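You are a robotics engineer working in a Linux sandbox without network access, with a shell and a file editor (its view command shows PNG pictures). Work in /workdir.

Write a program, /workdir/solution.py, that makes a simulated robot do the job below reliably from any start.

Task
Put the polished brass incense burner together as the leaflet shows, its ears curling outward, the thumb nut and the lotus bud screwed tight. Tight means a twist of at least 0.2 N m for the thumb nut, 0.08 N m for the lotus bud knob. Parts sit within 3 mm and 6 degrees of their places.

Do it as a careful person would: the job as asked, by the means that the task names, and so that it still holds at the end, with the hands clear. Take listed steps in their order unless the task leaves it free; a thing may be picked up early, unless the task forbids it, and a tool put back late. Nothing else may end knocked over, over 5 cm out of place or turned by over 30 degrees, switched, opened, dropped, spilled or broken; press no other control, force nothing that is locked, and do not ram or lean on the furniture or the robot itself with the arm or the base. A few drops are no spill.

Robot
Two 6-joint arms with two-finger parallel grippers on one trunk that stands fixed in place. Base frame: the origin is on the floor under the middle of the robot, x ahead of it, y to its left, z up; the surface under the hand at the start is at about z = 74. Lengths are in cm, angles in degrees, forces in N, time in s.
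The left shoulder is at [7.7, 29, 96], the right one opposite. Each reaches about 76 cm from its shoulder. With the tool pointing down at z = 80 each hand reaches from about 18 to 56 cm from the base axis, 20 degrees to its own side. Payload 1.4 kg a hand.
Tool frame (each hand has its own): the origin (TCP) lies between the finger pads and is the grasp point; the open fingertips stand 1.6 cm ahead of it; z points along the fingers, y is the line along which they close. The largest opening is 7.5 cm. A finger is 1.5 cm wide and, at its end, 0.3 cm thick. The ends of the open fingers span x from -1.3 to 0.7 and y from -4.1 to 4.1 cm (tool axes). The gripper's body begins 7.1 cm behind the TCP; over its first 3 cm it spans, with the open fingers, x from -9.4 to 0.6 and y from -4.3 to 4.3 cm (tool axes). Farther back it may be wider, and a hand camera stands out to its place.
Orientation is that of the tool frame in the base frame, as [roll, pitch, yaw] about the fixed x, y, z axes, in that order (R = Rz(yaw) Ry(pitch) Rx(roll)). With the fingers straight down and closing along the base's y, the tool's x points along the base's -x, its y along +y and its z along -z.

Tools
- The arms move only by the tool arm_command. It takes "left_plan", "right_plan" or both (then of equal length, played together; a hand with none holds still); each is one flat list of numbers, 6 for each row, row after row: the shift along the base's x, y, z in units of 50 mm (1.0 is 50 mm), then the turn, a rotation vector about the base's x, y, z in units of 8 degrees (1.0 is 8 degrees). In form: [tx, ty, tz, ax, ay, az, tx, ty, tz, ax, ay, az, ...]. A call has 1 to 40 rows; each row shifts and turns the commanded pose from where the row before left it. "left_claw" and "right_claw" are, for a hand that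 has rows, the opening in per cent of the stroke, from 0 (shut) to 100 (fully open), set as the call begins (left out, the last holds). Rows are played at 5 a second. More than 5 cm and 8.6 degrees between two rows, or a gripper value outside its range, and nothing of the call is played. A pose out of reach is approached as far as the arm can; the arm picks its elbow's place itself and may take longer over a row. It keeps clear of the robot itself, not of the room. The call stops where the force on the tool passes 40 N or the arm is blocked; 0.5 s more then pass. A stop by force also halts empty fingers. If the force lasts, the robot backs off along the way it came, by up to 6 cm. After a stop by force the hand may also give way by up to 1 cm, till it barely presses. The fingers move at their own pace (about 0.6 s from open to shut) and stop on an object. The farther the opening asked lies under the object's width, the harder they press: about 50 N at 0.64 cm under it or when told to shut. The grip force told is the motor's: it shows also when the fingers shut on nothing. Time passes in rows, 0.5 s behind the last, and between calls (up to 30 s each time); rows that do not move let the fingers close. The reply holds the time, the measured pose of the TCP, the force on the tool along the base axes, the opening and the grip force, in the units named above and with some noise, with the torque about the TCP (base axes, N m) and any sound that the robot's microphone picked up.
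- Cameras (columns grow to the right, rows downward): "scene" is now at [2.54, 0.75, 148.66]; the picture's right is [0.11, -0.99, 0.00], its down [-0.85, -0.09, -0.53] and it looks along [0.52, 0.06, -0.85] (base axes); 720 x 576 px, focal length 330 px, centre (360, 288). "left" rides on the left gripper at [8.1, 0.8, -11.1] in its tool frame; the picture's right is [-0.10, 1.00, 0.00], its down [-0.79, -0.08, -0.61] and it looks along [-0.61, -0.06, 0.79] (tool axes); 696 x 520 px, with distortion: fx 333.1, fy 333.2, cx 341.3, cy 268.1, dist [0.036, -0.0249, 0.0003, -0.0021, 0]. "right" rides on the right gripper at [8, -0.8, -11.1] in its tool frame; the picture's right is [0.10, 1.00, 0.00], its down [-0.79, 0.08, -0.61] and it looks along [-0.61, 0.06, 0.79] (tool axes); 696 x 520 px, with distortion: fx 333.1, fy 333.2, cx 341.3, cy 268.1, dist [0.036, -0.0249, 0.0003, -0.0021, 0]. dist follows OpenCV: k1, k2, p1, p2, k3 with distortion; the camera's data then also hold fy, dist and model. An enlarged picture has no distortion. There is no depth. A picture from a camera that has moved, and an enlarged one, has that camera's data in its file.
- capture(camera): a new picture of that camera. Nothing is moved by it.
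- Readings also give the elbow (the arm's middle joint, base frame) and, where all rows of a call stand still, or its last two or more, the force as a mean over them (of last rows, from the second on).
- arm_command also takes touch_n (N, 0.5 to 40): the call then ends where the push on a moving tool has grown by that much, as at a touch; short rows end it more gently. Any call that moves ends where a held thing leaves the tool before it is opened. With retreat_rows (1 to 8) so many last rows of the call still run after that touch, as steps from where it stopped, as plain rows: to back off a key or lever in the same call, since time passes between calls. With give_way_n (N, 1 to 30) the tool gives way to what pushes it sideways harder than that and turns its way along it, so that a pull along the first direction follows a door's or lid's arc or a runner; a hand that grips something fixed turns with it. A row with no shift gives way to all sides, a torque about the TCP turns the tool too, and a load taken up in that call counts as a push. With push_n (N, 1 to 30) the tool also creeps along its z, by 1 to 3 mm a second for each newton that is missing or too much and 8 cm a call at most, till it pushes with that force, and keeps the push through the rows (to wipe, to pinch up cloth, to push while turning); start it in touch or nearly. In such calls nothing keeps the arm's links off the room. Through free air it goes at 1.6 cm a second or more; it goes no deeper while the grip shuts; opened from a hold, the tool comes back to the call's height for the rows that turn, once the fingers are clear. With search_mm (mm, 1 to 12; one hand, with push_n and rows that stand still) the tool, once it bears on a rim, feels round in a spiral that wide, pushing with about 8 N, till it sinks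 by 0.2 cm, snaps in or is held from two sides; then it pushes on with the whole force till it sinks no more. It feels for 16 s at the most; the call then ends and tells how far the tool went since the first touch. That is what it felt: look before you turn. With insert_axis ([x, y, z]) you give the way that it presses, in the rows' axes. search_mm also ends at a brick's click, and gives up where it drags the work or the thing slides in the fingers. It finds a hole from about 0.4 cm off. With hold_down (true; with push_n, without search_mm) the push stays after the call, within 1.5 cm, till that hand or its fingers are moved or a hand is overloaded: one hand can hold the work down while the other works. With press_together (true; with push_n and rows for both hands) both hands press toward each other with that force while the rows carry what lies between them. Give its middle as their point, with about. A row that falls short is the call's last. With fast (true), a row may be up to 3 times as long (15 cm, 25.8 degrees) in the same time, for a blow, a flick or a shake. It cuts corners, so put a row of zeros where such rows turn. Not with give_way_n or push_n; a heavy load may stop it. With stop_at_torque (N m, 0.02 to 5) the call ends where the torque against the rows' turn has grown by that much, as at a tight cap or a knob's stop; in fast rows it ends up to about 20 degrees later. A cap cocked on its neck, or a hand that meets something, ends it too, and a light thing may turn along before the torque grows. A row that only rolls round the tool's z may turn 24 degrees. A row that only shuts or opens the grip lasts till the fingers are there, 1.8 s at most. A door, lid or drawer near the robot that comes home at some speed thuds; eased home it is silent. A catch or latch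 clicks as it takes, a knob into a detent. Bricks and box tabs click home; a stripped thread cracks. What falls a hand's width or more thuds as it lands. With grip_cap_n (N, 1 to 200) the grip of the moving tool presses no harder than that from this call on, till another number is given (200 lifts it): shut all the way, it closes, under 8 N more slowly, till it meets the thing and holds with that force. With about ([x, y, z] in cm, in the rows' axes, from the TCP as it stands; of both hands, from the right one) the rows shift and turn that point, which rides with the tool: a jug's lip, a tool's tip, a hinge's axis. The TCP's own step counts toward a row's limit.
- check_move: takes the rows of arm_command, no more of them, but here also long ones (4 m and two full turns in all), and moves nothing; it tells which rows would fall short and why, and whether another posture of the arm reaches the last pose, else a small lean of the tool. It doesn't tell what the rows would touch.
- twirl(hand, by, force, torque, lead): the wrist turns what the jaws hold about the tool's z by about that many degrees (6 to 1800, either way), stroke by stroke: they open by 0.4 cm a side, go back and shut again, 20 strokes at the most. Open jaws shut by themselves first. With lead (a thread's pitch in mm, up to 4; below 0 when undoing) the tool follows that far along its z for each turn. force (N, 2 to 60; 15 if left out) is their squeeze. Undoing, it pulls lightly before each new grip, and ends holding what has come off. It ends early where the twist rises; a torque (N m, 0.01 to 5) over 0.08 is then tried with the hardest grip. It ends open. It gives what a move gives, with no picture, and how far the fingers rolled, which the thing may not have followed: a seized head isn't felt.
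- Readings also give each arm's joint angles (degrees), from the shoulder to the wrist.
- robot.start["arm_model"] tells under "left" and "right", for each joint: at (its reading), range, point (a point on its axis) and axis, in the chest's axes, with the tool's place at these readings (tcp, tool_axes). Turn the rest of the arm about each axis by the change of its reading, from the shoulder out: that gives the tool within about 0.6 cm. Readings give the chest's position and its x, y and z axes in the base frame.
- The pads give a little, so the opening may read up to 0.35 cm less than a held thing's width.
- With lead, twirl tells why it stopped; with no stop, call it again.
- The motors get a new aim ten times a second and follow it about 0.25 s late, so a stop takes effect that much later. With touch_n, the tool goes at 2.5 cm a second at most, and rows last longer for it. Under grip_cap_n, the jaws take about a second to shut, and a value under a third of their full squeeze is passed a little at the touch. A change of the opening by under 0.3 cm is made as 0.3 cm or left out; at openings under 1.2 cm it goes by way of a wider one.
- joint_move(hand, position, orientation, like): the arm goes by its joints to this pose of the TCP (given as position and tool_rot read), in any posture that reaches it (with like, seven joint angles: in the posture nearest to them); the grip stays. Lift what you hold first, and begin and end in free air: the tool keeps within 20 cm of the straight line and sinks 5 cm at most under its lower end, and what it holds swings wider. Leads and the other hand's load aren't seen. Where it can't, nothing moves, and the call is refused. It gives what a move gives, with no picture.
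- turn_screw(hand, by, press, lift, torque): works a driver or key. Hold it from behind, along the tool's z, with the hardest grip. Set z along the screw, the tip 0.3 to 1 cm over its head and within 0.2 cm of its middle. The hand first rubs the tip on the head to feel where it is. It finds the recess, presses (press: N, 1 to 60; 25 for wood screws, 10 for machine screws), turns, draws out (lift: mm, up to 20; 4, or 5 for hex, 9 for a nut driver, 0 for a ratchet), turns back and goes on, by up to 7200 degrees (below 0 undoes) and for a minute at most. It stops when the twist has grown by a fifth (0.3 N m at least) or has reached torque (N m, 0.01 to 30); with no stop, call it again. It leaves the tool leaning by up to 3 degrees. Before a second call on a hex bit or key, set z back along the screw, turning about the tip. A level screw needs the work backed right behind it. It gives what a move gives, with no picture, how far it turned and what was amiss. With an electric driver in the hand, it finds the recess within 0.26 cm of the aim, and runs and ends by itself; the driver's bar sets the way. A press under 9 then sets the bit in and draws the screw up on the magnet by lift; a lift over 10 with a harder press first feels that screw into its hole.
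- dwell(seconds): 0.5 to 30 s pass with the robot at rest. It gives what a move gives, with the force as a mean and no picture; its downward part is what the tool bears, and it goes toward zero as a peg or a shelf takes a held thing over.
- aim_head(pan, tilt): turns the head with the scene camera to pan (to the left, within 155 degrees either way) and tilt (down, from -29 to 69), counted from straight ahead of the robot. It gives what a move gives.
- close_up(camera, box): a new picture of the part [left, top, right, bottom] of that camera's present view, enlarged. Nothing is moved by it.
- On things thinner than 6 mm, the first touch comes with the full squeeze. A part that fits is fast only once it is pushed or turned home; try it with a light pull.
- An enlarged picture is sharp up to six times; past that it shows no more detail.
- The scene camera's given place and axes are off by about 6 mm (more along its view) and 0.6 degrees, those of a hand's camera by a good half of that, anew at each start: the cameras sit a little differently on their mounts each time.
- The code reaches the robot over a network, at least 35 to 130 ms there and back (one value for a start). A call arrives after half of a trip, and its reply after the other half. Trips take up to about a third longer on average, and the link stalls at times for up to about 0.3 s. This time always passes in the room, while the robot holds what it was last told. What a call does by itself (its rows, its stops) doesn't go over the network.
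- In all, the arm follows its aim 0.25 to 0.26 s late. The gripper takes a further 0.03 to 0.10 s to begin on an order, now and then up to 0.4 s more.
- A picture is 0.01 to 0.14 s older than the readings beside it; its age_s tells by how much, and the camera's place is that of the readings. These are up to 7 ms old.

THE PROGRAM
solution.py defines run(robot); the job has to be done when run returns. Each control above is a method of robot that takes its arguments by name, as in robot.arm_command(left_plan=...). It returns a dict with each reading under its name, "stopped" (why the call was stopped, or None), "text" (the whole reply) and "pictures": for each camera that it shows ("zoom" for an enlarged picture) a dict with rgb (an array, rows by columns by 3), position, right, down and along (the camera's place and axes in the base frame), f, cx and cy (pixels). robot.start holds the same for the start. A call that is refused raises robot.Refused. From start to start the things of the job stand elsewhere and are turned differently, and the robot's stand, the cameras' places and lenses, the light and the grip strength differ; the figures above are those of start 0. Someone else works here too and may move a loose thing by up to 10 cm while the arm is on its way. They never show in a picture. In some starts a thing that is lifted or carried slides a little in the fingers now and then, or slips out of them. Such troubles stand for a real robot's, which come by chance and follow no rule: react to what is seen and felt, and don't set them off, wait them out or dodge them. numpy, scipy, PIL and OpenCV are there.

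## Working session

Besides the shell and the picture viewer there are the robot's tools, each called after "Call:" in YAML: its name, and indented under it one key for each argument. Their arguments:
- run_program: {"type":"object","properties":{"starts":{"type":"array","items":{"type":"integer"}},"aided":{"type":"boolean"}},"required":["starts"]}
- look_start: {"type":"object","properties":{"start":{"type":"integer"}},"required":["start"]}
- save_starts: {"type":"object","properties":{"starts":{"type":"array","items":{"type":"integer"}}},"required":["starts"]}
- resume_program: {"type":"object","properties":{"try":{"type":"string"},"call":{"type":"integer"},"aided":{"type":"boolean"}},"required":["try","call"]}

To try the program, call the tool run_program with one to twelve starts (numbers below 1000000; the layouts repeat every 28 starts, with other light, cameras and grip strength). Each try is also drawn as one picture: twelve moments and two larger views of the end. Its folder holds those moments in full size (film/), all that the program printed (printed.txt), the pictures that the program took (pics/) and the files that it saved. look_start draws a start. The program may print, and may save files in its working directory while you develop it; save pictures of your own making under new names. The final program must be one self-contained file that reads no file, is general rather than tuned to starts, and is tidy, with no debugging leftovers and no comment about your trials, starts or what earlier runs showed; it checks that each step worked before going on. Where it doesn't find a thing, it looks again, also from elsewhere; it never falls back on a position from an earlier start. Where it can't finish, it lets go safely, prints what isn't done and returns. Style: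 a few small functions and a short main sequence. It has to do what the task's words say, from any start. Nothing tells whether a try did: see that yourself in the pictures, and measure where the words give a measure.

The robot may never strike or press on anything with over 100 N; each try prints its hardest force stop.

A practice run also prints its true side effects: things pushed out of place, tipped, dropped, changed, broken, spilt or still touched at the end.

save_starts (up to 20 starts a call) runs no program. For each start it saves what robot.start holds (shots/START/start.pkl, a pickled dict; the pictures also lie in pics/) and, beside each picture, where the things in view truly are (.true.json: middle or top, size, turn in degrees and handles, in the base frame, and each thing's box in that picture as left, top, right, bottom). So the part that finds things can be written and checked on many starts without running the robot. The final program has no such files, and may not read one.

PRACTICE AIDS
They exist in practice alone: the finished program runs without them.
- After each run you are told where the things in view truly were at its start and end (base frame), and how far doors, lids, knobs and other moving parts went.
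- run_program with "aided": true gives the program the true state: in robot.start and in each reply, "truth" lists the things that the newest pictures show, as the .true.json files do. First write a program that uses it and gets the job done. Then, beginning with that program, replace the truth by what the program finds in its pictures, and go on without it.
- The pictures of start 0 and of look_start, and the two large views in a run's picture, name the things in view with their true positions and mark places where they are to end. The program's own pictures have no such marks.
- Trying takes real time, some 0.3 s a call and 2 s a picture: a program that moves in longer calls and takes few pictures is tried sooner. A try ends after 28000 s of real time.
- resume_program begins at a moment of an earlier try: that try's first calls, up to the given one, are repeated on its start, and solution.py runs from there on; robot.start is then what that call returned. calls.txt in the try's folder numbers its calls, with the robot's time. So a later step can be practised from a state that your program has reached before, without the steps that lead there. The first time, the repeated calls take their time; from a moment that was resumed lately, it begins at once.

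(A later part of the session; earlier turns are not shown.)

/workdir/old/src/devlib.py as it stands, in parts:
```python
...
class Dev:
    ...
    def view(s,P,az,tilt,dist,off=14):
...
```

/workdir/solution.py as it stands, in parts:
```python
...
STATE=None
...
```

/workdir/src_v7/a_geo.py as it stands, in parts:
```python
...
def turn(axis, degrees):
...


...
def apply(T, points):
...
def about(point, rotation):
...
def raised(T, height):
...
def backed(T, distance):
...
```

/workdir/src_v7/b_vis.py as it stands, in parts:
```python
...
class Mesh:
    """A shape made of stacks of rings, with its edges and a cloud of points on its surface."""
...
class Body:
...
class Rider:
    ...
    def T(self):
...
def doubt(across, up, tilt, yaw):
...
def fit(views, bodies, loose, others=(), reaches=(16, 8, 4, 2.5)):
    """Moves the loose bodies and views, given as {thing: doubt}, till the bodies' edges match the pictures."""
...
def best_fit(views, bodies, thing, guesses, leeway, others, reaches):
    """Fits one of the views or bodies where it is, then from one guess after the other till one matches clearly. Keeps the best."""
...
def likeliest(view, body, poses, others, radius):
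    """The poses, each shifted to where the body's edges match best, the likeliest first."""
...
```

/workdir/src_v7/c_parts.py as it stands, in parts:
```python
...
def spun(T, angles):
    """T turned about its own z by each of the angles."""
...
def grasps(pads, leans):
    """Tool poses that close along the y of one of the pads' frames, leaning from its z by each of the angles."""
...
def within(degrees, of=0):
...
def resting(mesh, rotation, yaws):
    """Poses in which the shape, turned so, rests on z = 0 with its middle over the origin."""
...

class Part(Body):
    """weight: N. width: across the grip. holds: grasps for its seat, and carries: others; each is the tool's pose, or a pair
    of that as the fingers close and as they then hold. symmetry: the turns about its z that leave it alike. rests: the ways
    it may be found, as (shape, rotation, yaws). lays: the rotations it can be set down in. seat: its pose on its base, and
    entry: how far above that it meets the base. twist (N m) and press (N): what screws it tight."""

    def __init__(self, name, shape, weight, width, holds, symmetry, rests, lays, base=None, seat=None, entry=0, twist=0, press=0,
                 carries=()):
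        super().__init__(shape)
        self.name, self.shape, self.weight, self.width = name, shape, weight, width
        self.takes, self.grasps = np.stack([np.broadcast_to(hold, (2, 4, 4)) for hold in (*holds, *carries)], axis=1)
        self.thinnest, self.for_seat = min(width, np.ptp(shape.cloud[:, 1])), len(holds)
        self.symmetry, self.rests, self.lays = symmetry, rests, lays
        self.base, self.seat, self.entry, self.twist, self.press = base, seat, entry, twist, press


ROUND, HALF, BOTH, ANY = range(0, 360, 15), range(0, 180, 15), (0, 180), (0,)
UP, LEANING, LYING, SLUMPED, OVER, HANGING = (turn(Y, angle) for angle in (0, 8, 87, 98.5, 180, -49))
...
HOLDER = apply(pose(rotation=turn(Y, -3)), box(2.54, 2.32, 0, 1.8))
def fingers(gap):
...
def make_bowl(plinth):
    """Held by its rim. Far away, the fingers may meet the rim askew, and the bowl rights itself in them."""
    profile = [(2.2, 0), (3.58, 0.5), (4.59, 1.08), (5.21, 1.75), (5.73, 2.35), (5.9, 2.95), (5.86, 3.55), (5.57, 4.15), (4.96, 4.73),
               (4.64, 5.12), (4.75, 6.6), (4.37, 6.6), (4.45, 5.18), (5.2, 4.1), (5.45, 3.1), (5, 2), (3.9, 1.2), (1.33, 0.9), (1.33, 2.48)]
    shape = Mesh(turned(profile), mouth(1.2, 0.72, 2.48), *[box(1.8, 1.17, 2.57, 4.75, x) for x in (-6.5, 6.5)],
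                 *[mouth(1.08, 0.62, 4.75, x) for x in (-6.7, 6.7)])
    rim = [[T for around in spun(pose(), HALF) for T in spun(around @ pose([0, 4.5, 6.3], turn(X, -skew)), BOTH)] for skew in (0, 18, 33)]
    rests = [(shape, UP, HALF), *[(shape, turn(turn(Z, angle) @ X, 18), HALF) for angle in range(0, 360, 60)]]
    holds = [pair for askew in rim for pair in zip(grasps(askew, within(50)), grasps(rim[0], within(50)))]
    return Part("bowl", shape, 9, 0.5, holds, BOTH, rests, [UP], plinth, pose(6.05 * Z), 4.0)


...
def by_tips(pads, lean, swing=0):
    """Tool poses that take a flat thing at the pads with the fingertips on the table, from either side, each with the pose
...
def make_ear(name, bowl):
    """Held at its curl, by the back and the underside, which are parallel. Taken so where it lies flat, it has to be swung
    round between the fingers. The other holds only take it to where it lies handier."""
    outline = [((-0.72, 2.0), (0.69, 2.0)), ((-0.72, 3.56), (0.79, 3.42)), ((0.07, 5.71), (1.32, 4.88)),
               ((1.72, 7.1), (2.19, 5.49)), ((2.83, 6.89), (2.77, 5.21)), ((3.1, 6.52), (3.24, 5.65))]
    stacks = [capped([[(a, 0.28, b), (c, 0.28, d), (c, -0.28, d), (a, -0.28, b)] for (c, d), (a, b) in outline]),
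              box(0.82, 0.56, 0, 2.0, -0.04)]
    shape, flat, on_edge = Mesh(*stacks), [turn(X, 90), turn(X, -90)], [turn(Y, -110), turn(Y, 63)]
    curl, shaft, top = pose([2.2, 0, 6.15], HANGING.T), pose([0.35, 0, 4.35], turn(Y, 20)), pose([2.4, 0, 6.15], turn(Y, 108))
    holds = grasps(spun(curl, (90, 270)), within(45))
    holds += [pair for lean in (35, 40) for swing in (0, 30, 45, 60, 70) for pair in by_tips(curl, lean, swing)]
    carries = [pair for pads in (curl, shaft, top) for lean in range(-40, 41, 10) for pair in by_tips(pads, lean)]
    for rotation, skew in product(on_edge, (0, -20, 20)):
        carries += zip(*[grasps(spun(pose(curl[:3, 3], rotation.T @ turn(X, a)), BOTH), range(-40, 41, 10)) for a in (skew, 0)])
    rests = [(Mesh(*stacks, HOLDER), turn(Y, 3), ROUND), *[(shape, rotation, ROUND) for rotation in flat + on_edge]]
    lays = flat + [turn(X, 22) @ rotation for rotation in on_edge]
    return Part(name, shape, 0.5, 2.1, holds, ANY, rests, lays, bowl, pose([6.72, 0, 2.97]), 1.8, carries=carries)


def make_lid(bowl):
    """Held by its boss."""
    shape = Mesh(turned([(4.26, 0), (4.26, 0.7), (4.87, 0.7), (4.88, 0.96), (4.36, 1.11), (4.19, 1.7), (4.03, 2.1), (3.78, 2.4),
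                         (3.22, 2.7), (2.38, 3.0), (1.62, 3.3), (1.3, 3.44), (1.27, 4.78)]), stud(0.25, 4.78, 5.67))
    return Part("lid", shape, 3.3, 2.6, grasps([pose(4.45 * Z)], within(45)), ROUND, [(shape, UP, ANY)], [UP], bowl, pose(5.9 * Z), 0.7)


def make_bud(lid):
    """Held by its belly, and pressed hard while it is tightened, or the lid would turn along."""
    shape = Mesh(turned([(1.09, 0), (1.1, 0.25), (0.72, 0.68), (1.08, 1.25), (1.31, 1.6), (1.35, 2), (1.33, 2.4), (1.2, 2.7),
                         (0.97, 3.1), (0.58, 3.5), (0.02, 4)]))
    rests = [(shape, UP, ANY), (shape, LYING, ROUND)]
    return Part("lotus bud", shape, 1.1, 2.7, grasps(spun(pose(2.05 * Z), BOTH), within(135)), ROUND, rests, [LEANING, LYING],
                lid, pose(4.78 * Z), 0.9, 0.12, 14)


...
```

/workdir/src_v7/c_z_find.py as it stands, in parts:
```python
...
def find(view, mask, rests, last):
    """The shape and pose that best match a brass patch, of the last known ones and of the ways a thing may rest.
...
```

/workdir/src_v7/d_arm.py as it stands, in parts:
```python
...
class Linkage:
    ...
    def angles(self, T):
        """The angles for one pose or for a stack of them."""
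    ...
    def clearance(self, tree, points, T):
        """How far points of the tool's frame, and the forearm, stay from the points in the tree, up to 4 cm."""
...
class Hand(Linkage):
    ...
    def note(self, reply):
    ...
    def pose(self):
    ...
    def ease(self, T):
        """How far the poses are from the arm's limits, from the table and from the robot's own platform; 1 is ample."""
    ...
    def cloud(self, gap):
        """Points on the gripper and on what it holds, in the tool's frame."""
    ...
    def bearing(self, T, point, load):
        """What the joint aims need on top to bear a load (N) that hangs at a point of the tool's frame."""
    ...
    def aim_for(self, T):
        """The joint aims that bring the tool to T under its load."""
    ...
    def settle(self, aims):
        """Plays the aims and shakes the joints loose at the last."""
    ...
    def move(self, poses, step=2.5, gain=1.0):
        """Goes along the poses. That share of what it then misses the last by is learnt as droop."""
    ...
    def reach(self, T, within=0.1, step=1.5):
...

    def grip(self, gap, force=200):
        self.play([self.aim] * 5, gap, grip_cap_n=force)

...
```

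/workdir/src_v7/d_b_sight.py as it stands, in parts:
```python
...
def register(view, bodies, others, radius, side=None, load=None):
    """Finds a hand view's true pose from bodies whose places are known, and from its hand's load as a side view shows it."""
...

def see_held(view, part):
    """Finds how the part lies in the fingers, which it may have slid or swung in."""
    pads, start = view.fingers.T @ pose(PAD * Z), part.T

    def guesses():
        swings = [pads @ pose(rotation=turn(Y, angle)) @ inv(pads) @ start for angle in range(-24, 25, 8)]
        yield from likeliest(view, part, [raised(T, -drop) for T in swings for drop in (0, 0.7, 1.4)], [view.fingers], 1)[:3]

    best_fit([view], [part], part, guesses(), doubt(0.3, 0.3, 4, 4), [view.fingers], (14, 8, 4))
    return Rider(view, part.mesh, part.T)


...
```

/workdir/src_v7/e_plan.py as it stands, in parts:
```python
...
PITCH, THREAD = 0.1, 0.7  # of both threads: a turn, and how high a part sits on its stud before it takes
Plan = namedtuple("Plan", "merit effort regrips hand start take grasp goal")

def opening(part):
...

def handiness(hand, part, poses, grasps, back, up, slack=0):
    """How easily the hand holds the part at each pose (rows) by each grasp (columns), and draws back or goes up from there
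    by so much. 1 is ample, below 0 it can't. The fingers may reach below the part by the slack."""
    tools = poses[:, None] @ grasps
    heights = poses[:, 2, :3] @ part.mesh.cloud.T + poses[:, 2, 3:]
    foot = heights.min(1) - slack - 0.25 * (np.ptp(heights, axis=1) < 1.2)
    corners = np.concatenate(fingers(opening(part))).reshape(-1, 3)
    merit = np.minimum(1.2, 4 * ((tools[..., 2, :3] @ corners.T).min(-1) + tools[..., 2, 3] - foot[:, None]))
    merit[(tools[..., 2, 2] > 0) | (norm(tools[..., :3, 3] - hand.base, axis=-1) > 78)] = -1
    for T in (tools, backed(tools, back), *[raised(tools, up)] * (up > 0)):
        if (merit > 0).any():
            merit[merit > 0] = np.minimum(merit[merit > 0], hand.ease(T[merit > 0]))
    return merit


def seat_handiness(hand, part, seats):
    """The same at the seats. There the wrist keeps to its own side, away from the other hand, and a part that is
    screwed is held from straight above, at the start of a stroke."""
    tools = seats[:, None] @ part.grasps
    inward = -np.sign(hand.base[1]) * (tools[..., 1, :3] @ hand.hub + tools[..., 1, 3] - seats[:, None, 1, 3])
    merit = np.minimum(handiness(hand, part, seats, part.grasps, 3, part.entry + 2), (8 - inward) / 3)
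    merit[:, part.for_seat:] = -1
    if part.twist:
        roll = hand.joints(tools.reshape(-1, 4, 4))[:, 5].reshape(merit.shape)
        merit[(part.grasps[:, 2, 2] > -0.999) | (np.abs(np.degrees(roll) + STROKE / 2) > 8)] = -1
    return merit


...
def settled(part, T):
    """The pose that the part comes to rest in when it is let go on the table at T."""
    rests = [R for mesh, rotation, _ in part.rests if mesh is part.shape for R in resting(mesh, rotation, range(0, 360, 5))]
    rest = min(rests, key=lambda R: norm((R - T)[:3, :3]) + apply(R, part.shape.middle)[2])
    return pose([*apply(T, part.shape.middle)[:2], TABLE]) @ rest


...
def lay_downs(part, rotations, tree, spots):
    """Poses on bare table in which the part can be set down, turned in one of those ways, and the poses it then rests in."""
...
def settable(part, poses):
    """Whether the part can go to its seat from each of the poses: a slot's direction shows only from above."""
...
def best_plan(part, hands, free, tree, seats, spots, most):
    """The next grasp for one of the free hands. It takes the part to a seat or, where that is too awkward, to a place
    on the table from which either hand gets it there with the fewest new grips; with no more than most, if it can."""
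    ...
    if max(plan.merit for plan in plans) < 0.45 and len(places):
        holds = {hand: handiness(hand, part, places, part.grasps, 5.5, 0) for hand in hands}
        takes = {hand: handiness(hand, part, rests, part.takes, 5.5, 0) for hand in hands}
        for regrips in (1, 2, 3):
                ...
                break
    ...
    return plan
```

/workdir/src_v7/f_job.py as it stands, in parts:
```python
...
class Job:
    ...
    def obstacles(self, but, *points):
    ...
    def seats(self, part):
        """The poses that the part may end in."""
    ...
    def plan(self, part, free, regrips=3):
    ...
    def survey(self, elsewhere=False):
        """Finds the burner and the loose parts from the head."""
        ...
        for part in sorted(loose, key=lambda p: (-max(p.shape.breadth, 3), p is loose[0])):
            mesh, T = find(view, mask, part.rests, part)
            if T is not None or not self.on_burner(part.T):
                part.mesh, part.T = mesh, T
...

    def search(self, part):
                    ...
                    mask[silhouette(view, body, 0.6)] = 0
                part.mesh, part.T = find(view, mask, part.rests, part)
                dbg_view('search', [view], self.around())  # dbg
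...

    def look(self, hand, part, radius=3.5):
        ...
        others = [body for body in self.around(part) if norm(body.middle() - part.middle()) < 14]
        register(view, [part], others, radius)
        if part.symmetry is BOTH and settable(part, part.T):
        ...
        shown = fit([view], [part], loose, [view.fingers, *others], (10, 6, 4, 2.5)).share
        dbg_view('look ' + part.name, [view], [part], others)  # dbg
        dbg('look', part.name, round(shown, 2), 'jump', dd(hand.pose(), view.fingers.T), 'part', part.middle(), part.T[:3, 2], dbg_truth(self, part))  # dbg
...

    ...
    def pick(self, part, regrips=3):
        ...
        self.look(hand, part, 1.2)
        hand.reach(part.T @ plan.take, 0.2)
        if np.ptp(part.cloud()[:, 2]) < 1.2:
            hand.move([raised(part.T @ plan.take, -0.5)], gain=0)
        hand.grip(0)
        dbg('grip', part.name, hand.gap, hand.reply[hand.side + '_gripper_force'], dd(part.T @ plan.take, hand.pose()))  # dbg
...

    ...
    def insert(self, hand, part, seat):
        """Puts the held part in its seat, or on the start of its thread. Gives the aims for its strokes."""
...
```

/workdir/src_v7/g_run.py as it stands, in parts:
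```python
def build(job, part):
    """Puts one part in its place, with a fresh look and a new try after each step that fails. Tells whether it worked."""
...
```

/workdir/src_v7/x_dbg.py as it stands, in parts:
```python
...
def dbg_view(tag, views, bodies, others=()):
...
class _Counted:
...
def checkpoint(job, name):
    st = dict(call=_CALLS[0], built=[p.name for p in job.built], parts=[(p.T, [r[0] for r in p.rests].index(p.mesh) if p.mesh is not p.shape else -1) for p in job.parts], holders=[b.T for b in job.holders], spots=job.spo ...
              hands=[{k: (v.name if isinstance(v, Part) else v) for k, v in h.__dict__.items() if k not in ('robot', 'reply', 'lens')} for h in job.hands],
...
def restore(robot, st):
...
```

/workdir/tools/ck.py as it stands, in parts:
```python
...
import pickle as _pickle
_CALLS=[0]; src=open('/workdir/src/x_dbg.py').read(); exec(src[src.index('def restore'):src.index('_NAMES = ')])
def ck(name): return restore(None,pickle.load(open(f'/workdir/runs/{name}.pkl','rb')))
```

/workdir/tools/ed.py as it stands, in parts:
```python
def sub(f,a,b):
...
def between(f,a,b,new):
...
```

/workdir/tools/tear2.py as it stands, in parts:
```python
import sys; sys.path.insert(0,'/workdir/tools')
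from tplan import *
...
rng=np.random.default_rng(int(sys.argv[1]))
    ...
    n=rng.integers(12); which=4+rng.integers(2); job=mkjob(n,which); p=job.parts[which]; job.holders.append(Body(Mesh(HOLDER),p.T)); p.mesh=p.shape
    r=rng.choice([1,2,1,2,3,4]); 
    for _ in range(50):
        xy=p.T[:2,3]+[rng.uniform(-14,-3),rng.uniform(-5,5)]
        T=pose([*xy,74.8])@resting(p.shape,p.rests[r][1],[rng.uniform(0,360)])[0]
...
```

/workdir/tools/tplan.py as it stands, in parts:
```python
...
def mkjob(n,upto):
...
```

```bash
cd /workdir; cat tools/ed.py; cat > /tmp/e1.py <<'E'
import sys; sys.path.insert(0,'/workdir/tools')
from ed import *
f='c_parts.py'
sub(f,'''[(1.09, 0), (1.1, 0.25), (0.72, 0.68), (1.08, 1.25), (1.31, 1.6), (1.35, 2), (1.33, 2.4), (1.2, 2.7),
                         (0.97, 3.1), (0.58, 3.5), (0.02, 4)]''','''[(1.09, 0), (1.09, 0.3), (0.73, 0.68), (1.18, 1.22), (1.32, 1.5), (1.35, 2), (1.33, 2.41), (1.17, 2.69),
                         (0.91, 3.1), (0.63, 3.48), (0.02, 4.01)]''')
sub(f,'''lid, pose(4.78 * Z), 0.9, 0.12, 14)''','''lid, pose(4.78 * Z), 0.9, 0.12, 14, props=[(shape, turn(Y, angle), ROUND) for angle in (60, 122)])''')
sub(f,'''class Part(Body):''','''def propped(shape, rotations, tilt, yaws):
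    """The ways the shape lies, turned in one of those ways, when one side of it rests on something."""
    return [(shape, turn(turn(Z, way) @ X, tilt) @ rotation, yaws) for rotation in rotations for way in range(0, 360, 60)]


class Part(Body):''')
between(f,'''    """weight: N.''','''        super().__init__(shape)''','''    """weight: N. width: across the grip. holds: grasps for its seat, and carries: others; each is the tool's pose, or a pair
    of that as the fingers close and as they then hold. symmetry: the turns about its z that leave it alike. rests: the ways
    it stands or lies, as (shape, rotation, yaws), and props: other ways it may be found. lays: the rotations it can be set
    down in. seat: its pose on its base, and entry: how far above that it meets the base. twist (N m) and press (N): what
    screws it tight."""

    def __init__(self, name, shape, weight, width, holds, symmetry, rests, lays, base=None, seat=None, entry=0, twist=0, press=0,
                 carries=(), props=()):
''')
sub(f,'''self.symmetry, self.rests, self.lays = symmetry, rests, lays''','''self.symmetry, self.rests, self.ways, self.lays = symmetry, rests, [*rests, *props], lays''')
sub(f,'''    rests = [(shape, UP, HALF), *[(shape, turn(turn(Z, angle) @ X, 18), HALF) for angle in range(0, 360, 60)]]
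''','')
sub(f,'''holds, BOTH, rests, [UP], plinth, pose(6.05 * Z), 4.0)''','''holds, BOTH, [(shape, UP, HALF)], [UP], plinth, pose(6.05 * Z), 4.0,
                props=propped(shape, [UP], 18, HALF))''')
between(f,'''    curl, shaft, top =''','''def make_lid''','''    curl, shaft, hook = pose([2.2, 0, 6.15], HANGING.T), pose([0.25, 0, 4.1], turn(Y, 18)), pose([1.96, 0, 6.3], turn(Y, 76))
    holds = grasps(spun(curl, (90, 270)), within(45))
    holds += [pair for lean in (35, 40) for swing in (0, 30, 45, 60, 70) for pair in by_tips(curl, lean, swing)]
    carries = [(take, grasp) for pads, roll, lean in product((curl, shaft, hook), range(0, 180, 30), range(-39, 40, 13))
               for (take, _), (grasp, _) in zip(*[by_tips(T, lean) for T in spun(pads, (roll, 90 * round(roll / 90)))])]
    rests = [(Mesh(*stacks, HOLDER), turn(Y, 3), ROUND), *[(shape, rotation, ROUND) for rotation in flat + on_edge]]
    return Part(name, shape, 0.5, 2.1, holds, ANY, rests, flat + [turn(X, 25) @ rotation for rotation in on_edge],
                bowl, pose([6.72, 0, 2.97]), 1.8, carries=carries, props=propped(shape, on_edge + flat, 28, ROUND))


''')
f='f_job.py'
sub(f,'''mesh, T = find(view, mask, part.rests, part)
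            if''','''mesh, T = find(view, mask, part.ways, part)
            if''')
sub(f,'''part.mesh, part.T = find(view, mask, part.rests, part)''','''part.mesh, part.T = find(view, mask, part.ways, part)''')
between(f,'''        register(view, [part], others, radius)''','''        dbg_view('look ''','''        shown = see_loose(view, part, others, radius).share
''')
sub(f,'''        hand.reach(part.T @ plan.take, 0.2)
        if np.ptp(part.cloud()[:, 2]) < 1.2:
            hand.move([raised(part.T @ plan.take, -0.5)], gain=0)
''','''        flat = np.ptp(part.cloud()[:, 2]) < FLAT
        hand.reach(raised(part.T @ plan.take, 0.25 * flat), 0.2)
        if flat:
            hand.touch_down(part.T @ plan.take)
''')
f='d_arm.py'
sub(f,'''    def grip(self''','''    def touch_down(self, T, press=1.5):
        """Presses the fingertips lightly on the table."""
        self.settle([self.aim_for(T) + self.bearing(T, 1.5 * Z, -press)] * 2)

    def grip(self''')
f='d_b_sight.py'
sub(f,'''def see_held(view, part):''','''def see_loose(view, part, others, radius):
    """Finds a hand view's true pose from a part on the table, and how that part lies: it may be propped on something."""
    camera, start, middle, tries = view.T, part.T, part.middle(), []

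    def guesses():
        turns = Rot.from_rotvec(np.radians(list(product(range(-40, 41, 16), range(-40, 41, 16), (-14, 0, 14))))).as_matrix()
        yield from likeliest(view, part, [about(middle, R) @ start for R in turns], [view.fingers], radius)[:8]

    for tipped in (False, True):
        if tipped:
            view.T, part.T = camera, start
            best_fit([view], [part], part, guesses(), doubt(1, 1, 10, 10), [view.fingers, *others], (20, 12, 6, 3))
            part.T = pose(middle - part.middle()) @ part.T
        register(view, [part], others, radius)
        if part.symmetry is BOTH and settable(part, part.T):
            part.T = likeliest(view, part, spun(part.T, within(85)), [view.fingers], 0.1)[0]
        loose = {view: doubt(1, 1, 2, 2), part: doubt(0.2, 0.2, 5 if part.base else 0.2, 5)}
        tries.append((fit([view], [part], loose, [view.fingers, *others], (10, 6, 4, 2.5)), view.T, part.T))
        if tries[0][0].share > 0.72 or part.mesh is not part.shape or not part.base:
            break
    match, view.T, part.T = max(tries, key=lambda t: t[0].support)
    return match


def see_held(view, part):''')
f='e_plan.py'
sub(f,'''Plan = namedtuple''','''FLAT = 1.2  # a thing that lies lower than this is taken with the fingertips on the table
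Plan = namedtuple''')
between(f,'''    tools = poses[:, None] @ grasps''','''def seat_handiness''','''    heights = poses[:, 2, :3] @ part.mesh.cloud.T + poses[:, 2, 3:]
    foot = heights.min(1) - slack - 0.25 * (np.ptp(heights, axis=1) < FLAT)
    corners = np.concatenate(fingers(opening(part))).reshape(-1, 3)
    lowest = np.array([(poses[:, 2, :3] @ apply(grasp, corners).T).min(1) + poses[:, 2, 3] for grasp in grasps])
    merit = np.where(poses[:, 2, :3] @ grasps[:, :3, 2].T > 0, -1, np.minimum(1.2, 4 * (lowest - foot).T))
    for away in (lambda T: T, lambda T: backed(T, back), lambda T: raised(T, up))[:2 + (up > 0)]:
        for i, j in np.array_split(np.nonzero(merit > 0), 1 + merit.size // 300000, axis=1):
            merit[i, j] = np.minimum(merit[i, j], hand.ease(away(poses[i] @ grasps[j])))
    return merit


''')
sub(f,'''        holds = {hand: handiness(hand, part, places, part.grasps, 5.5, 0) for hand in hands}''','''        holds = {hand: handiness(hand, part, places, part.grasps, 5.5, 0, 0.8 * (part.thinnest < 0.6 < part.width)) for hand in hands}''')
sub('x_dbg.py','[r[0] for r in p.rests]','[r[0] for r in p.rests]')
E
python3 /tmp/e1.py; export OMP_NUM_THREADS=1; (timeout 500 python3 tools/tear2.py 1 12 2>&1 | cut -c1-250)
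```

```text
def sub(f,a,b):
    s=open('/workdir/src/'+f).read(); assert s.count(a)==1,(f,a,s.count(a)); open('/workdir/src/'+f,'w').write(s.replace(a,b))
def between(f,a,b,new):
    s=open('/workdir/src/'+f).read(); i=s.index(a); j=s.index(b,i) if b else len(s); open('/workdir/src/'+f,'w').write(s[:i]+new+s[j:])
5 5 rest 3 [ 44. -15.  77.]: right 1 1.2 firm [ 20.  42.  79.  59. -10. -93.] | right 0 1.2 firm [  4.  11. 160. -29. -16. -19.] | 6s
11 5 rest 1 [ 53. -13.  75.]: left 0 0.83 swing [-39.  65.  48.  28.   8.   9.] | 1s
7 4 rest 4 [55. -5. 76.]: the first ear can't be reached3s
0 5 rest 2 [46. -8. 75.]: left 1 0.04 firm [-38.  59.  58.  30.  21.  29.] | left 0 1.2 firm [-25.  64.  50. 103.  16. 160.] | 11s
9 4 rest 4 [ 48. -20.  76.]: the first ear can't be reached3s
7 4 rest 1 [ 54. -11.  75.]: left 0 0.73 swing [-31.  87.   0.  85.  39.  77.] | 1s
5 5 rest 1 [ 52. -18.  75.]: right 1 1.2 firm [ 11.  39.  98.   7. -17. -22.] | right 0 1.2 firm [-14.  17. 143.  -6. -31. -46.] | 6s
3 5 rest 2 [54.  1. 75.]: left 1 0.03 firm [-26.  86.   0.  83.  38.  73.] | left 1 1.2 firm [-24.  30. 118.   1.  25.  35.] | left 0 1.2 firm [-25.  64.  50. 103.  16. 160.] | 14s
3 4 rest 1 [ 47. -12.  75.]: right 0 1.2 firm [  11.   63.   49.   88.  -36. -121.] | 1s
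9 4 rest 2 [ 52. -18.  75.]: right 0 0.98 firm [  2.  53.  67.  51. -39. -76.] | 1s
6 4 rest 4 [ 50. -21.  76.]: the first ear can't be reached3s
2 4 rest 4 [54. -9. 76.]: the first ear can't be reached3s
```

```bash
cd /workdir; python3 - <<'E'
import sys; sys.path.insert(0,'/workdir/tools')
from ed import *
sub('e_plan.py','np.array_split(np.nonzero(merit > 0), 1','np.array_split(np.argwhere(merit > 0).T, 1')
E
export OMP_NUM_THREADS=1; (timeout 560 python3 tools/tear2.py 1 12 2>&1 | cut -c1-250)
```

```text
5 5 rest 3 [ 44. -15.  77.]: right 1 1.2 firm [ 20.  42.  79.  59. -10. -93.] | right 0 0.9 swing [-20.  25. 123.  31. -40. -89.] | 15s
11 5 rest 1 [ 53. -13.  75.]: left 0 0.82 swing [-39.  69.  36.  40.   7.  10.] | 1s
7 4 rest 4 [55. -5. 76.]: the first ear can't be reached15s
0 5 rest 2 [46. -8. 75.]: right 1 0.07 firm [22. 62. 46. 71. -0. 68.] | left 0 1.2 firm [-25.  18. 137.  12.  38.  69.] | 19s
9 4 rest 4 [ 48. -20.  76.]: the first ear can't be reached17s
7 4 rest 1 [ 54. -11.  75.]: right 1 0.18 firm [ 19.  62.  47.  54. -19. -46.] | left 0 0.9 swing [ -3.  55.  79.  65.  30. -57.] | 18s
5 5 rest 1 [ 52. -18.  75.]: right 1 1.2 firm [ 11.  39.  98.   7. -17. -22.] | right 0 0.9 swing [-20.  30. 115.   7. -21. -34.] | 21s
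3 5 rest 2 [54.  1. 75.]: the second ear can't be reached21s
3 4 rest 1 [ 47. -12.  75.]: right 1 1.12 firm [  26.   47.   75.   57.   -0. -100.] | right 0 0.9 swing [-19.  21. 130.  19. -39. -75.] | 18s
9 4 rest 2 [ 52. -18.  75.]: right 0 0.79 swing [ -7.  61.  67.  51. -40.  93.] | 1s
6 4 rest 4 [ 50. -21.  76.]: the first ear can't be reached15s
2 4 rest 4 [54. -9. 76.]: the first ear can't be reached15s
```

```bash
cd /workdir; export OMP_NUM_THREADS=1; cat > tools/tear3.py <<'E'
import sys; sys.path.insert(0,'/workdir/tools')
from tplan import *
builtins.dbg=lambda *a,level=1: None
n,which,r=9,4,4
job=mkjob(n,which); p=job.parts[which]; job.holders.append(Body(Mesh(HOLDER),p.T)); p.mesh=p.shape
print([(q.name,q.middle().round()) for q in job.parts[4:]])
tree=job.obstacles(p); places,rests=lay_downs(p,p.lays,tree,job.spots); print(places.shape,len(p.grasps))
hand=job.hands[1]
H=handiness(hand,p,places,p.grasps,5.5,0,0.8).max(0)
for yaw in range(0,360,45):
    p.T=pose([48,-20,74.8])@resting(p.shape,p.rests[r][1],[yaw])[0]
    F=handiness(hand,p,p.T[None],p.takes,5.5,0)[0]; ok=np.nonzero((F>0)&(H>0))[0]
    wide=hand.cloud(opening(p))
    room=[min(hand.clearance(tree,wide,backed(p.T@p.takes[j],b))-m for b,m in ((0,.3),(5.5,1.2))) for j in ok]
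    print(yaw,(F>0).sum(),len(ok),np.round(sorted(np.minimum(np.minimum(F[ok],H[ok]),room))[::-1][:6],2),np.round(sorted(room)[::-1][:3],2), np.round(sorted(H[F>0])[::-1][:3],2))
E
python3 tools/tear3.py
```

```text
[('first ear', array([ 58., -20.,  78.])), ('second ear', array([ 58., -10.,  78.])), ('lid', array([ 43., -11.,  77.])), ('lotus bud', array([ 54., -14.,  76.]))]
(3024, 4, 4) 582
0 16 16 [1.2 1.2 1.2 1.2 1.2 1.2] [2.8 2.8 2.8] [1.2 1.2 1.2]
45 17 17 [1.2 1.2 1.2 1.2 1.2 1.2] [2.8 2.8 2.8] [1.2 1.2 1.2]
90 42 41 [1.2 1.2 1.2 1.2 1.2 1.2] [2.8 2.8 2.8] [1.2 1.2 1.2]
135 37 34 [1.2 1.2 1.2 1.2 1.2 1.2] [2.8 2.8 2.8] [1.2 1.2 1.2]
180 25 23 [1.2 1.2 1.2 1.2 1.2 1.2] [2.8 2.8 2.8] [1.2 1.2 1.2]
225 27 25 [1.2 1.2 1.2 1.2 1.2 1.2] [2.8 2.8 2.8] [1.2 1.2 1.2]
270 44 41 [1.2 1.2 1.2 1.2 1.2 1.2] [2.8 2.8 2.8] [1.2 1.2 1.2]
315 29 28 [1.2 1.2 1.2 1.2 1.2 1.2] [2.8 2.8 2.8] [1.2 1.2 1.2]
```

```bash
cd /workdir; python3 - <<'E'
import sys; sys.path.insert(0,'/workdir/tools')
from ed import *
sub('e_plan.py','+ apply(R, part.shape.middle)[2])','+ 0.7 * apply(R, part.shape.cloud)[:, 2].max())')
s=open('tools/tear2.py').read()
s=s.replace("r=rng.choice([1,2,1,2,3,4]); ","r=rng.choice([1,2,1,2,3,4,*rng.integers(5,29,4)]); ").replace("p.rests[r][1]","p.ways[r][1]").replace("rng.uniform(-14,-3)","rng.uniform(-12,0)")
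open('tools/tear2.py','w').write(s)
E
export OMP_NUM_THREADS=1; (timeout 560 python3 tools/tear2.py 1 20 > /tmp/a1.txt 2>&1 &  timeout 560 python3 tools/tear2.py 2 20 > /tmp/a2.txt 2>&1; wait); cat /tmp/a1.txt /tmp/a2.txt | sed -E 's/ \[[^]]*\] \|/ |/g' | cut -c1-200
```

```text
10 4 rest 3 [ 52. -11.  77.]: right 1 1.2 firm | right 0 0.9 swing | 15s
1 5 rest 6 [ 52. -19.  77.]: right 1 1.2 firm | right 0 0.9 swing | 17s
8 5 rest 20 [ 55. -26.  77.]: right 1 1.2 firm | right 0 0.9 swing | 15s
11 4 rest 17 [ 55. -25.  77.]: right 1 0.74 firm | right 0 0.9 swing | 16s
2 4 rest 3 [51. -8. 77.]: right 1 0.05 firm | left 0 0.85 swing | 19s
1 4 rest 4 [ 55. -10.  76.]: left 1 0.39 firm | left 1 1.17 firm | left 1 1.12 firm | left 1 1.12 firm | 70s
11 4 rest 2 [ 51. -24.  75.]: right 0 0.9 swing | 1s
1 5 rest 15 [ 52. -15.  77.]: right 1 1.2 firm | right 0 0.9 swing | 23s
6 5 rest 21 [ 45. -31.  77.]: right 1 1.16 firm | right 0 0.9 swing | 16s
6 4 rest 1 [ 49. -26.  75.]: right 1 0.8 firm | right 0 0.9 swing | 15s
11 4 rest 20 [ 53. -26.  77.]: right 1 0.87 firm | right 0 0.9 swing | 19s
1 4 rest 1 [56. -5. 75.]: right 1 0.67 firm | right 0 0.9 swing | 15s
3 4 rest 19 [52. -5. 76.]: right 1 0.39 firm | left 0 0.8 swing | 15s
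1 5 rest 6 [ 46. -12.  77.]: right 1 0.39 firm | right 0 0.9 swing | 19s
1 5 rest 4 [ 47. -21.  76.]: right 1 1.2 firm | right 1 1.12 firm | right 1 1.15 firm | right 1 1.2 firm | 67s
3 5 rest 1 [58.  3. 75.]: left 1 0.11 firm | left 0 0.8 swing | 17s
5 5 rest 19 [ 50. -19.  76.]: right 1 0.39 firm | right 0 0.9 swing | 18s
1 4 rest 1 [57. -7. 75.]: right 0 0.01 swing | 15s
4 5 rest 4 [51. -2. 76.]: right 1 1.12 firm | left 0 0.9 swing | 14s
5 4 rest 2 [ 48. -17.  75.]: right 1 1.11 firm | right 0 0.9 swing | 16s
```

```bash
cd /workdir; export OMP_NUM_THREADS=1; cat > tools/tear3.py <<'E'
import sys; sys.path.insert(0,'/workdir/tools')
from tplan import *
n,which,r=1,5,4
job=mkjob(n,which); p=job.parts[which]; job.holders.append(Body(Mesh(HOLDER),p.T)); p.mesh=p.shape
print([(q.name,q.middle().round()) for q in job.parts[4:]])
p.T=pose([47,-21,74.8])@resting(p.shape,p.rests[r][1],[100])[0]; most=3
for _ in range(3):
    plan=job.plan(p,job.hands,most)
    if plan.regrips==0: break
    p.T=settled(p,plan.goal); most=plan.regrips-1; print(p.T.round(1)[:3].tolist())
    for h in job.hands:
        W=seat_handiness(h,p,job.seats(p)).max(0); F=handiness(h,p,p.T[None],p.takes,5.5,0)[0]; ok=np.nonzero((F>0)&(W>0))[0]; tree=job.obstacles(p); wide=h.cloud(opening(p))
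        print(h.side,ok,F[ok],W[ok],np.round([min(h.clearance(tree,wide,backed(p.T@p.takes[j],b))-m for b,m in ((0,.3),(5.5,1.2))) for j in ok],2))
E
python3 tools/tear3.py
```

```text
[('first ear', array([25., -1., 87.])), ('second ear', array([ 58., -17.,  78.])), ('lid', array([46., -7., 77.])), ('lotus bud', array([ 42., -16.,  76.]))]
plan second ear [-1.0, -1.0, 0.18, 1.2] right 1 [ 20  46  75  60   4 -80] [  3  45  85  74   7 -97] [ 36. -39.  74.] [0.  0.9 0.4]
[[-1.0, -0.0, 0.3, 36.3], [0.3, -0.0, 1.0, -38.8], [0.0, 1.0, 0.0, 74.3]]
left [] [] [] []
right [51 55 71 75] [1.2 1.2 1.2 1.2] [0.94 1.2  1.2  1.  ] [-0.2  -0.2  -1.05 -1.05]
plan second ear [-1.0, -1.0, -1.0, 1.12] right 1 [ -1  29 111  39   0 -94] [  8  30 109  40   0 -80] [ 36. -34.  74.] [0.3 0.9 0. ]
[[-0.9, -0.0, 0.3, 36.0], [0.3, -0.0, 0.9, -33.8], [0.0, 1.0, 0.0, 74.3]]
left [] [] [] []
right [51 55 71 75] [1.2 1.2 1.2 1.2] [0.94 1.2  1.2  1.  ] [-0.99 -0.99 -1.14 -1.14]
plan second ear [-1.0, -1.0, -1.0, 1.15] right 1 [ -6  30 110  43 -26 -95] [  3  28 112  38 -26 -85] [ 36. -29.  74.] [0.3 0.9 0. ]
[[-0.9, -0.0, 0.3, 36.0], [0.3, -0.0, 0.9, -28.8], [0.0, 1.0, 0.0, 74.3]]
left [] [] [] []
right [51 55 71 75] [1.2 1.2 1.2 1.2] [0.94 1.2  1.2  1.  ] [-1.04 -1.04 -1.13 -1.13]
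```

```bash
cd /workdir; python3 - <<'E'
import sys; sys.path.insert(0,'/workdir/tools')
from ed import *
f='e_plan.py'
sub(f,'''def handiness(hand, part, poses, grasps, back, up, slack=0):''','''def handiness(hand, part, poses, grasps, back, up, slack=0, tree=None):''')
sub(f,'''The fingers may reach below the part by the slack."""''','''The fingers may reach below the part by the slack. With a tree of obstacles,
    their rough distance from the gripper counts too."""''')
sub(f,'''            merit[i, j] = np.minimum(merit[i, j], hand.ease(away(poses[i] @ grasps[j])))
''','''            tools = away(poses[i] @ grasps[j])
            merit[i, j] = np.minimum(merit[i, j], hand.ease(tools))
            for *centre, radius in BULK * (tree is not None):
                merit[i, j] = np.minimum(merit[i, j], tree.query(tools[:, :3] @ [*centre, 1], distance_upper_bound=9)[0] - radius)
''')
sub(f,'''handiness(hand, part, rests, part.takes, 5.5, 0) for''','''handiness(hand, part, rests, part.takes, 5.5, 0, tree=tree) for''')
sub('d_arm.py','''TIPS =''','''BULK = [(8.4, 0, -12, 4.5), (-4.4, 0, -9, 7), (-4.4, 0, -16, 5.5)]  # balls round the camera, the palm and the wrist
TIPS =''')
E
export OMP_NUM_THREADS=1; python3 tools/tear3.py;  (timeout 500 python3 tools/tear2.py 3 16 > /tmp/a1.txt 2>&1 &  timeout 500 python3 tools/tear2.py 2 16 > /tmp/a2.txt 2>&1; wait); cat /tmp/a1.txt /tmp/a2.txt | sed -E 's/ \[[^]]*\] \|/ |/g' | cut -c1-200
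```

```text
[('first ear', array([25., -1., 87.])), ('second ear', array([ 58., -17.,  78.])), ('lid', array([46., -7., 77.])), ('lotus bud', array([ 42., -16.,  76.]))]
plan second ear [-1.0, -1.0, 0.18, 1.2] right 1 [ 20  46  75  60   4 -80] [-10  41  93  71   4 -90] [ 30. -44.  74.] [0.3 0.8 0.4]
[[-0.8, -0.0, 0.6, 30.0], [0.6, -0.0, 0.8, -43.6], [0.0, 1.0, 0.0, 74.3]]
left [] [] [] []
right [51 55 71 75] [1.2 1.2 1.2 1.2] [0.94 1.2  1.2  1.  ] [1.54 1.54 0.81 0.81]
plan second ear [-1.0, 0.9] right 0 [  26   82   93  118   77 -158] [  4  29  87  81 -47 -27] [ 31. -15.  83.] [0. 0. 1.]
9 4 rest 9 [ 47. -19.  77.]: right 1 1.2 firm | right 0 0.9 swing | 19s
6 4 rest 2 [ 52. -19.  75.]: right 1 1.2 firm | left 0 1.2 firm | 16s
9 4 rest 20 [ 50. -14.  77.]: right 0 0.9 swing | 1s
3 4 rest 1 [54. -9. 75.]: left 1 0.55 firm | right 0 0.9 swing | 17s
7 5 rest 17 [ 54. -10.  77.]: right 1 0.39 firm | right 0 0.9 swing | 17s
7 5 rest 2 [ 47. -12.  75.]: the second ear can't be reached18s
7 5 rest 2 [ 53. -17.  75.]: right 1 1.12 firm | right 0 0.9 swing | 20s
4 4 rest 4 [ 55. -17.  76.]: right 1 0.82 firm | right 0 0.9 swing | 19s
7 4 rest 19 [57. -4. 76.]: right 1 0.37 firm | right 0 0.9 swing | 18s
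7 5 rest 1 [ 52. -13.  75.]: right 1 1.11 firm | right 0 0.9 swing | 18s
0 4 rest 16 [ 55. -21.  77.]: right 1 1.2 firm | right 0 0.9 swing | 20s
6 5 rest 8 [ 50. -30.  77.]: right 1 0.39 firm | right 0 0.9 swing | 16s
0 4 rest 3 [ 47. -19.  77.]: right 1 0.39 firm | right 0 0.9 swing | 23s
5 5 rest 5 [ 55. -22.  77.]: right 1 0.39 firm | right 0 0.9 swing | 17s
10 4 rest 3 [ 52. -13.  77.]: right 1 1.2 firm | right 0 0.9 swing | 18s
3 5 rest 27 [47. -2. 76.]: right 1 0.04 firm | left 0 0.9 swing | 21s
10 4 rest 3 [ 52. -11.  77.]: right 1 1.2 firm | right 0 0.9 swing | 19s
1 5 rest 6 [ 52. -19.  77.]: right 1 1.2 firm | right 0 0.9 swing | 20s
8 5 rest 20 [ 55. -26.  77.]: right 1 1.2 firm | right 0 0.9 swing | 19s
11 4 rest 17 [ 55. -25.  77.]: right 1 0.74 firm | right 0 0.9 swing | 17s
2 4 rest 3 [51. -8. 77.]: right 1 0.05 firm | left 0 0.85 swing | 21s
1 4 rest 4 [ 55. -10.  76.]: left 1 0.39 firm | left 0 0.85 swing | 19s
11 4 rest 2 [ 51. -24.  75.]: right 0 0.9 swing | 1s
1 5 rest 15 [ 52. -15.  77.]: right 1 1.2 firm | right 0 0.9 swing | 19s
6 5 rest 21 [ 45. -31.  77.]: right 1 1.16 firm | right 0 0.9 swing | 16s
6 4 rest 1 [ 49. -26.  75.]: right 1 0.76 firm | right 0 0.9 swing | 17s
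11 4 rest 20 [ 53. -26.  77.]: right 1 0.87 firm | right 0 0.9 swing | 20s
1 4 rest 1 [56. -5. 75.]: right 1 0.67 firm | right 0 0.9 swing | 19s
3 4 rest 19 [52. -5. 76.]: right 1 0.39 firm | left 0 0.9 swing | 18s
1 5 rest 6 [ 46. -12.  77.]: right 1 0.39 firm | right 0 0.9 swing | 21s
1 5 rest 4 [ 47. -21.  76.]: right 1 1.2 firm | right 0 0.9 swing | 18s
3 5 rest 1 [58.  3. 75.]: left 1 0.11 firm | left 0 0.8 swing | 19s
```

```bash
cd /workdir; cat tools/exp3.py; cat tools/build.py; sed -n '315,332p' runs/037_start16/calls.txt
```

```text
def side(job,hand,tag):
    p=job.robot.close_up(camera=hand.side,box=[180,110,540,380])["pictures"]["zoom"]
    cv2.imwrite(tag+'.jpg',p['rgb'][::-1,::-1,::-1])
def run(robot):
    robot = _Counted(robot)
    job = restore(robot, STATE); _CALLS[0]=258
    for h in job.hands:
        h.note(robot.start); h.aim=h.angles(h.read)+h.droop
    ear=job.parts[4]; job.holders.append(Body(Mesh(HOLDER),ear.T)); ear.mesh=ear.shape
    job.survey()
    plan=job.pick(ear); h=plan.hand; h.grasp=plan.take
    goal=pose([38,-32,TABLE+0.3])@resting(ear.shape,turn(Z,-90)@turn(X,0)@turn(Y,-110),[0])[0]
    goal=min([about(np.array([38,-32,TABLE]),turn(Z,a)@turn(Y,25))@goal for a in (0,180)],key=lambda T:norm(difference(T,plan.start)[3:]))
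    job.travel(h,raised(goal@h.grasp,3)); job.sink(h,goal,0); job.release(h)
    job.survey(); checkpoint(job,'flat')
    g=Hand.grip
    def grip(h,gap,force=200):
        if gap==0 and force>100: side(job,h,'x2_lifted')
        g(h,gap,min(force,1) if force<8 else force)
        if force<8:
            side(job,h,'x1_pinched')
            for i in range(3):
                h.call('dwell',seconds=0.5); dbg('dwell',h.gap,h.reply[h.side+'_gripper_force'])
    Hand.grip=grip
    try:
        plan=job.pick(ear); side(job,plan.hand,'x3_firm')
    except Trouble as t: dbg('TROUBLE',t)
"""build.py final | dev MAIN.py [checkpoint.pkl]"""
import sys,glob,base64
src=''.join(open(f).read() for f in sorted(glob.glob('/workdir/src/[a-w]_*.py')))
if sys.argv[1]=='final':
    src=''.join(l for l in src.splitlines(True) if not l.rstrip().endswith('# dbg'))
else:
    src+=open('/workdir/src/x_dbg.py').read()
    if len(sys.argv)>3:
        import pickle; print('resume at call',pickle.load(open(sys.argv[3],'rb'))['call'])
        src+=f"import base64\nSTATE=_pickle.loads(base64.b64decode({base64.b64encode(open(sys.argv[3],'rb').read())!r}))\n"
    else: src+='STATE=None\n'
    src+=open(sys.argv[2]).read()
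compile(src,'solution.py','exec'); open('/workdir/solution.py','w').write(src)
315 907.2 s close_up
316 911.2 s arm_command
317 913.0 s arm_command
318 917.2 s arm_command
319 919.3 s arm_command
320 921.1 s arm_command
321 924.9 s arm_command
322 926.7 s arm_command
323 930.5 s arm_command
324 936.9 s arm_command
325 937.9 s aim_head
326 938.0 s capture
327 938.2 s close_up
328 938.3 s close_up
329 938.4 s close_up
330 938.5 s close_up
331 957.3 s arm_command
332 959.3 s arm_command
```

```bash
cd /workdir; cat > tools/exp5.py <<'E'
def run(robot):
    robot = _Counted(robot)
    job = restore(robot, STATE); _CALLS[0]=324
    for h in job.hands:
        h.note(robot.start); h.aim=h.angles(h.read)+h.droop
    ear=job.parts[5]; job.holders.append(Body(Mesh(HOLDER),ear.T)); ear.mesh=ear.shape
    job.survey(); checkpoint(job,'dropped')
    pd=Job.put_down
    def put_down(s,h,g): pd(s,h,g); checkpoint(s,f'down{_CALLS[0]}')
    Job.put_down=put_down
    build(job,ear)
E
python3 tools/build.py dev tools/exp5.py runs/037_start16/ck_first_ear.pkl
```

```text
resume at call 309
```

Call:
resume_program:
  try: "037_start16"
  call: 324

```text
start 16: the program ran to its end; ended at 1524 s after 106 calls; force stops 0; side effects: burner lid is still touched; picture: runs/038_start16/film.png
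truly, at the start (base frame, cm): brass plinth middle [51.2, 16.1, 79.0], turned -90.0 degrees; burner stem middle [35.6, 49.9, 76.0], turned -164.0 degrees; burner bowl middle [54.5, 45.7, 78.1], turned -71.0 degrees; burner ear middle [57.6, 0.0, 78.3], turned 90.0 degrees; burner ear middle [57.6, -9.9, 78.3], turned -90.0 degrees; pierced burner lid middle [43.2, -1.0, 77.6], turned 102.0 degrees; thumb nut middle [54.1, -12.2, 76.3], turned 3.0 degrees; lotus bud knob middle [44.6, -12.5, 76.8], turned -90.0 degrees; square red lacquer board middle [51.4, -5.0, 75.3], turned -90.0 degrees; long red lacquer board middle [53.1, 41.5, 74.4], turned -89.0 degrees
truly, at the end (base frame, cm): brass plinth middle [30.5, -10.3, 79.0], turned -65.0 degrees; burner stem middle [30.6, -10.2, 78.2], turned 114.0 degrees; burner bowl middle [30.5, -10.3, 83.5], turned -68.0 degrees; burner ear middle [57.5, -4.1, 77.8], turned -86.0 degrees; burner ear middle [33.6, -17.8, 86.6], turned -68.0 degrees; pierced burner lid middle [43.1, -0.9, 77.6], turned 102.0 degrees; thumb nut middle [30.5, -10.3, 84.1], turned 58.0 degrees; lotus bud knob middle [44.3, -12.7, 76.8], turned -69.0 degrees; square red lacquer board middle [51.3, -4.9, 75.3], turned -90.0 degrees; long red lacquer board middle [53.1, 41.5, 74.4], turned -89.0 degrees
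Trying again: the second ear can't be reached.
Trying again: the second ear can't be reached.
Trying again: the second ear is not where it was.
Trying again: the second ear is not where it was.
Trying again: the second ear is not where it was.
Trying again: the second ear is not where it was.
Trying again: the second ear can't be reached.
Trying again: the second ear can't be reached.
```

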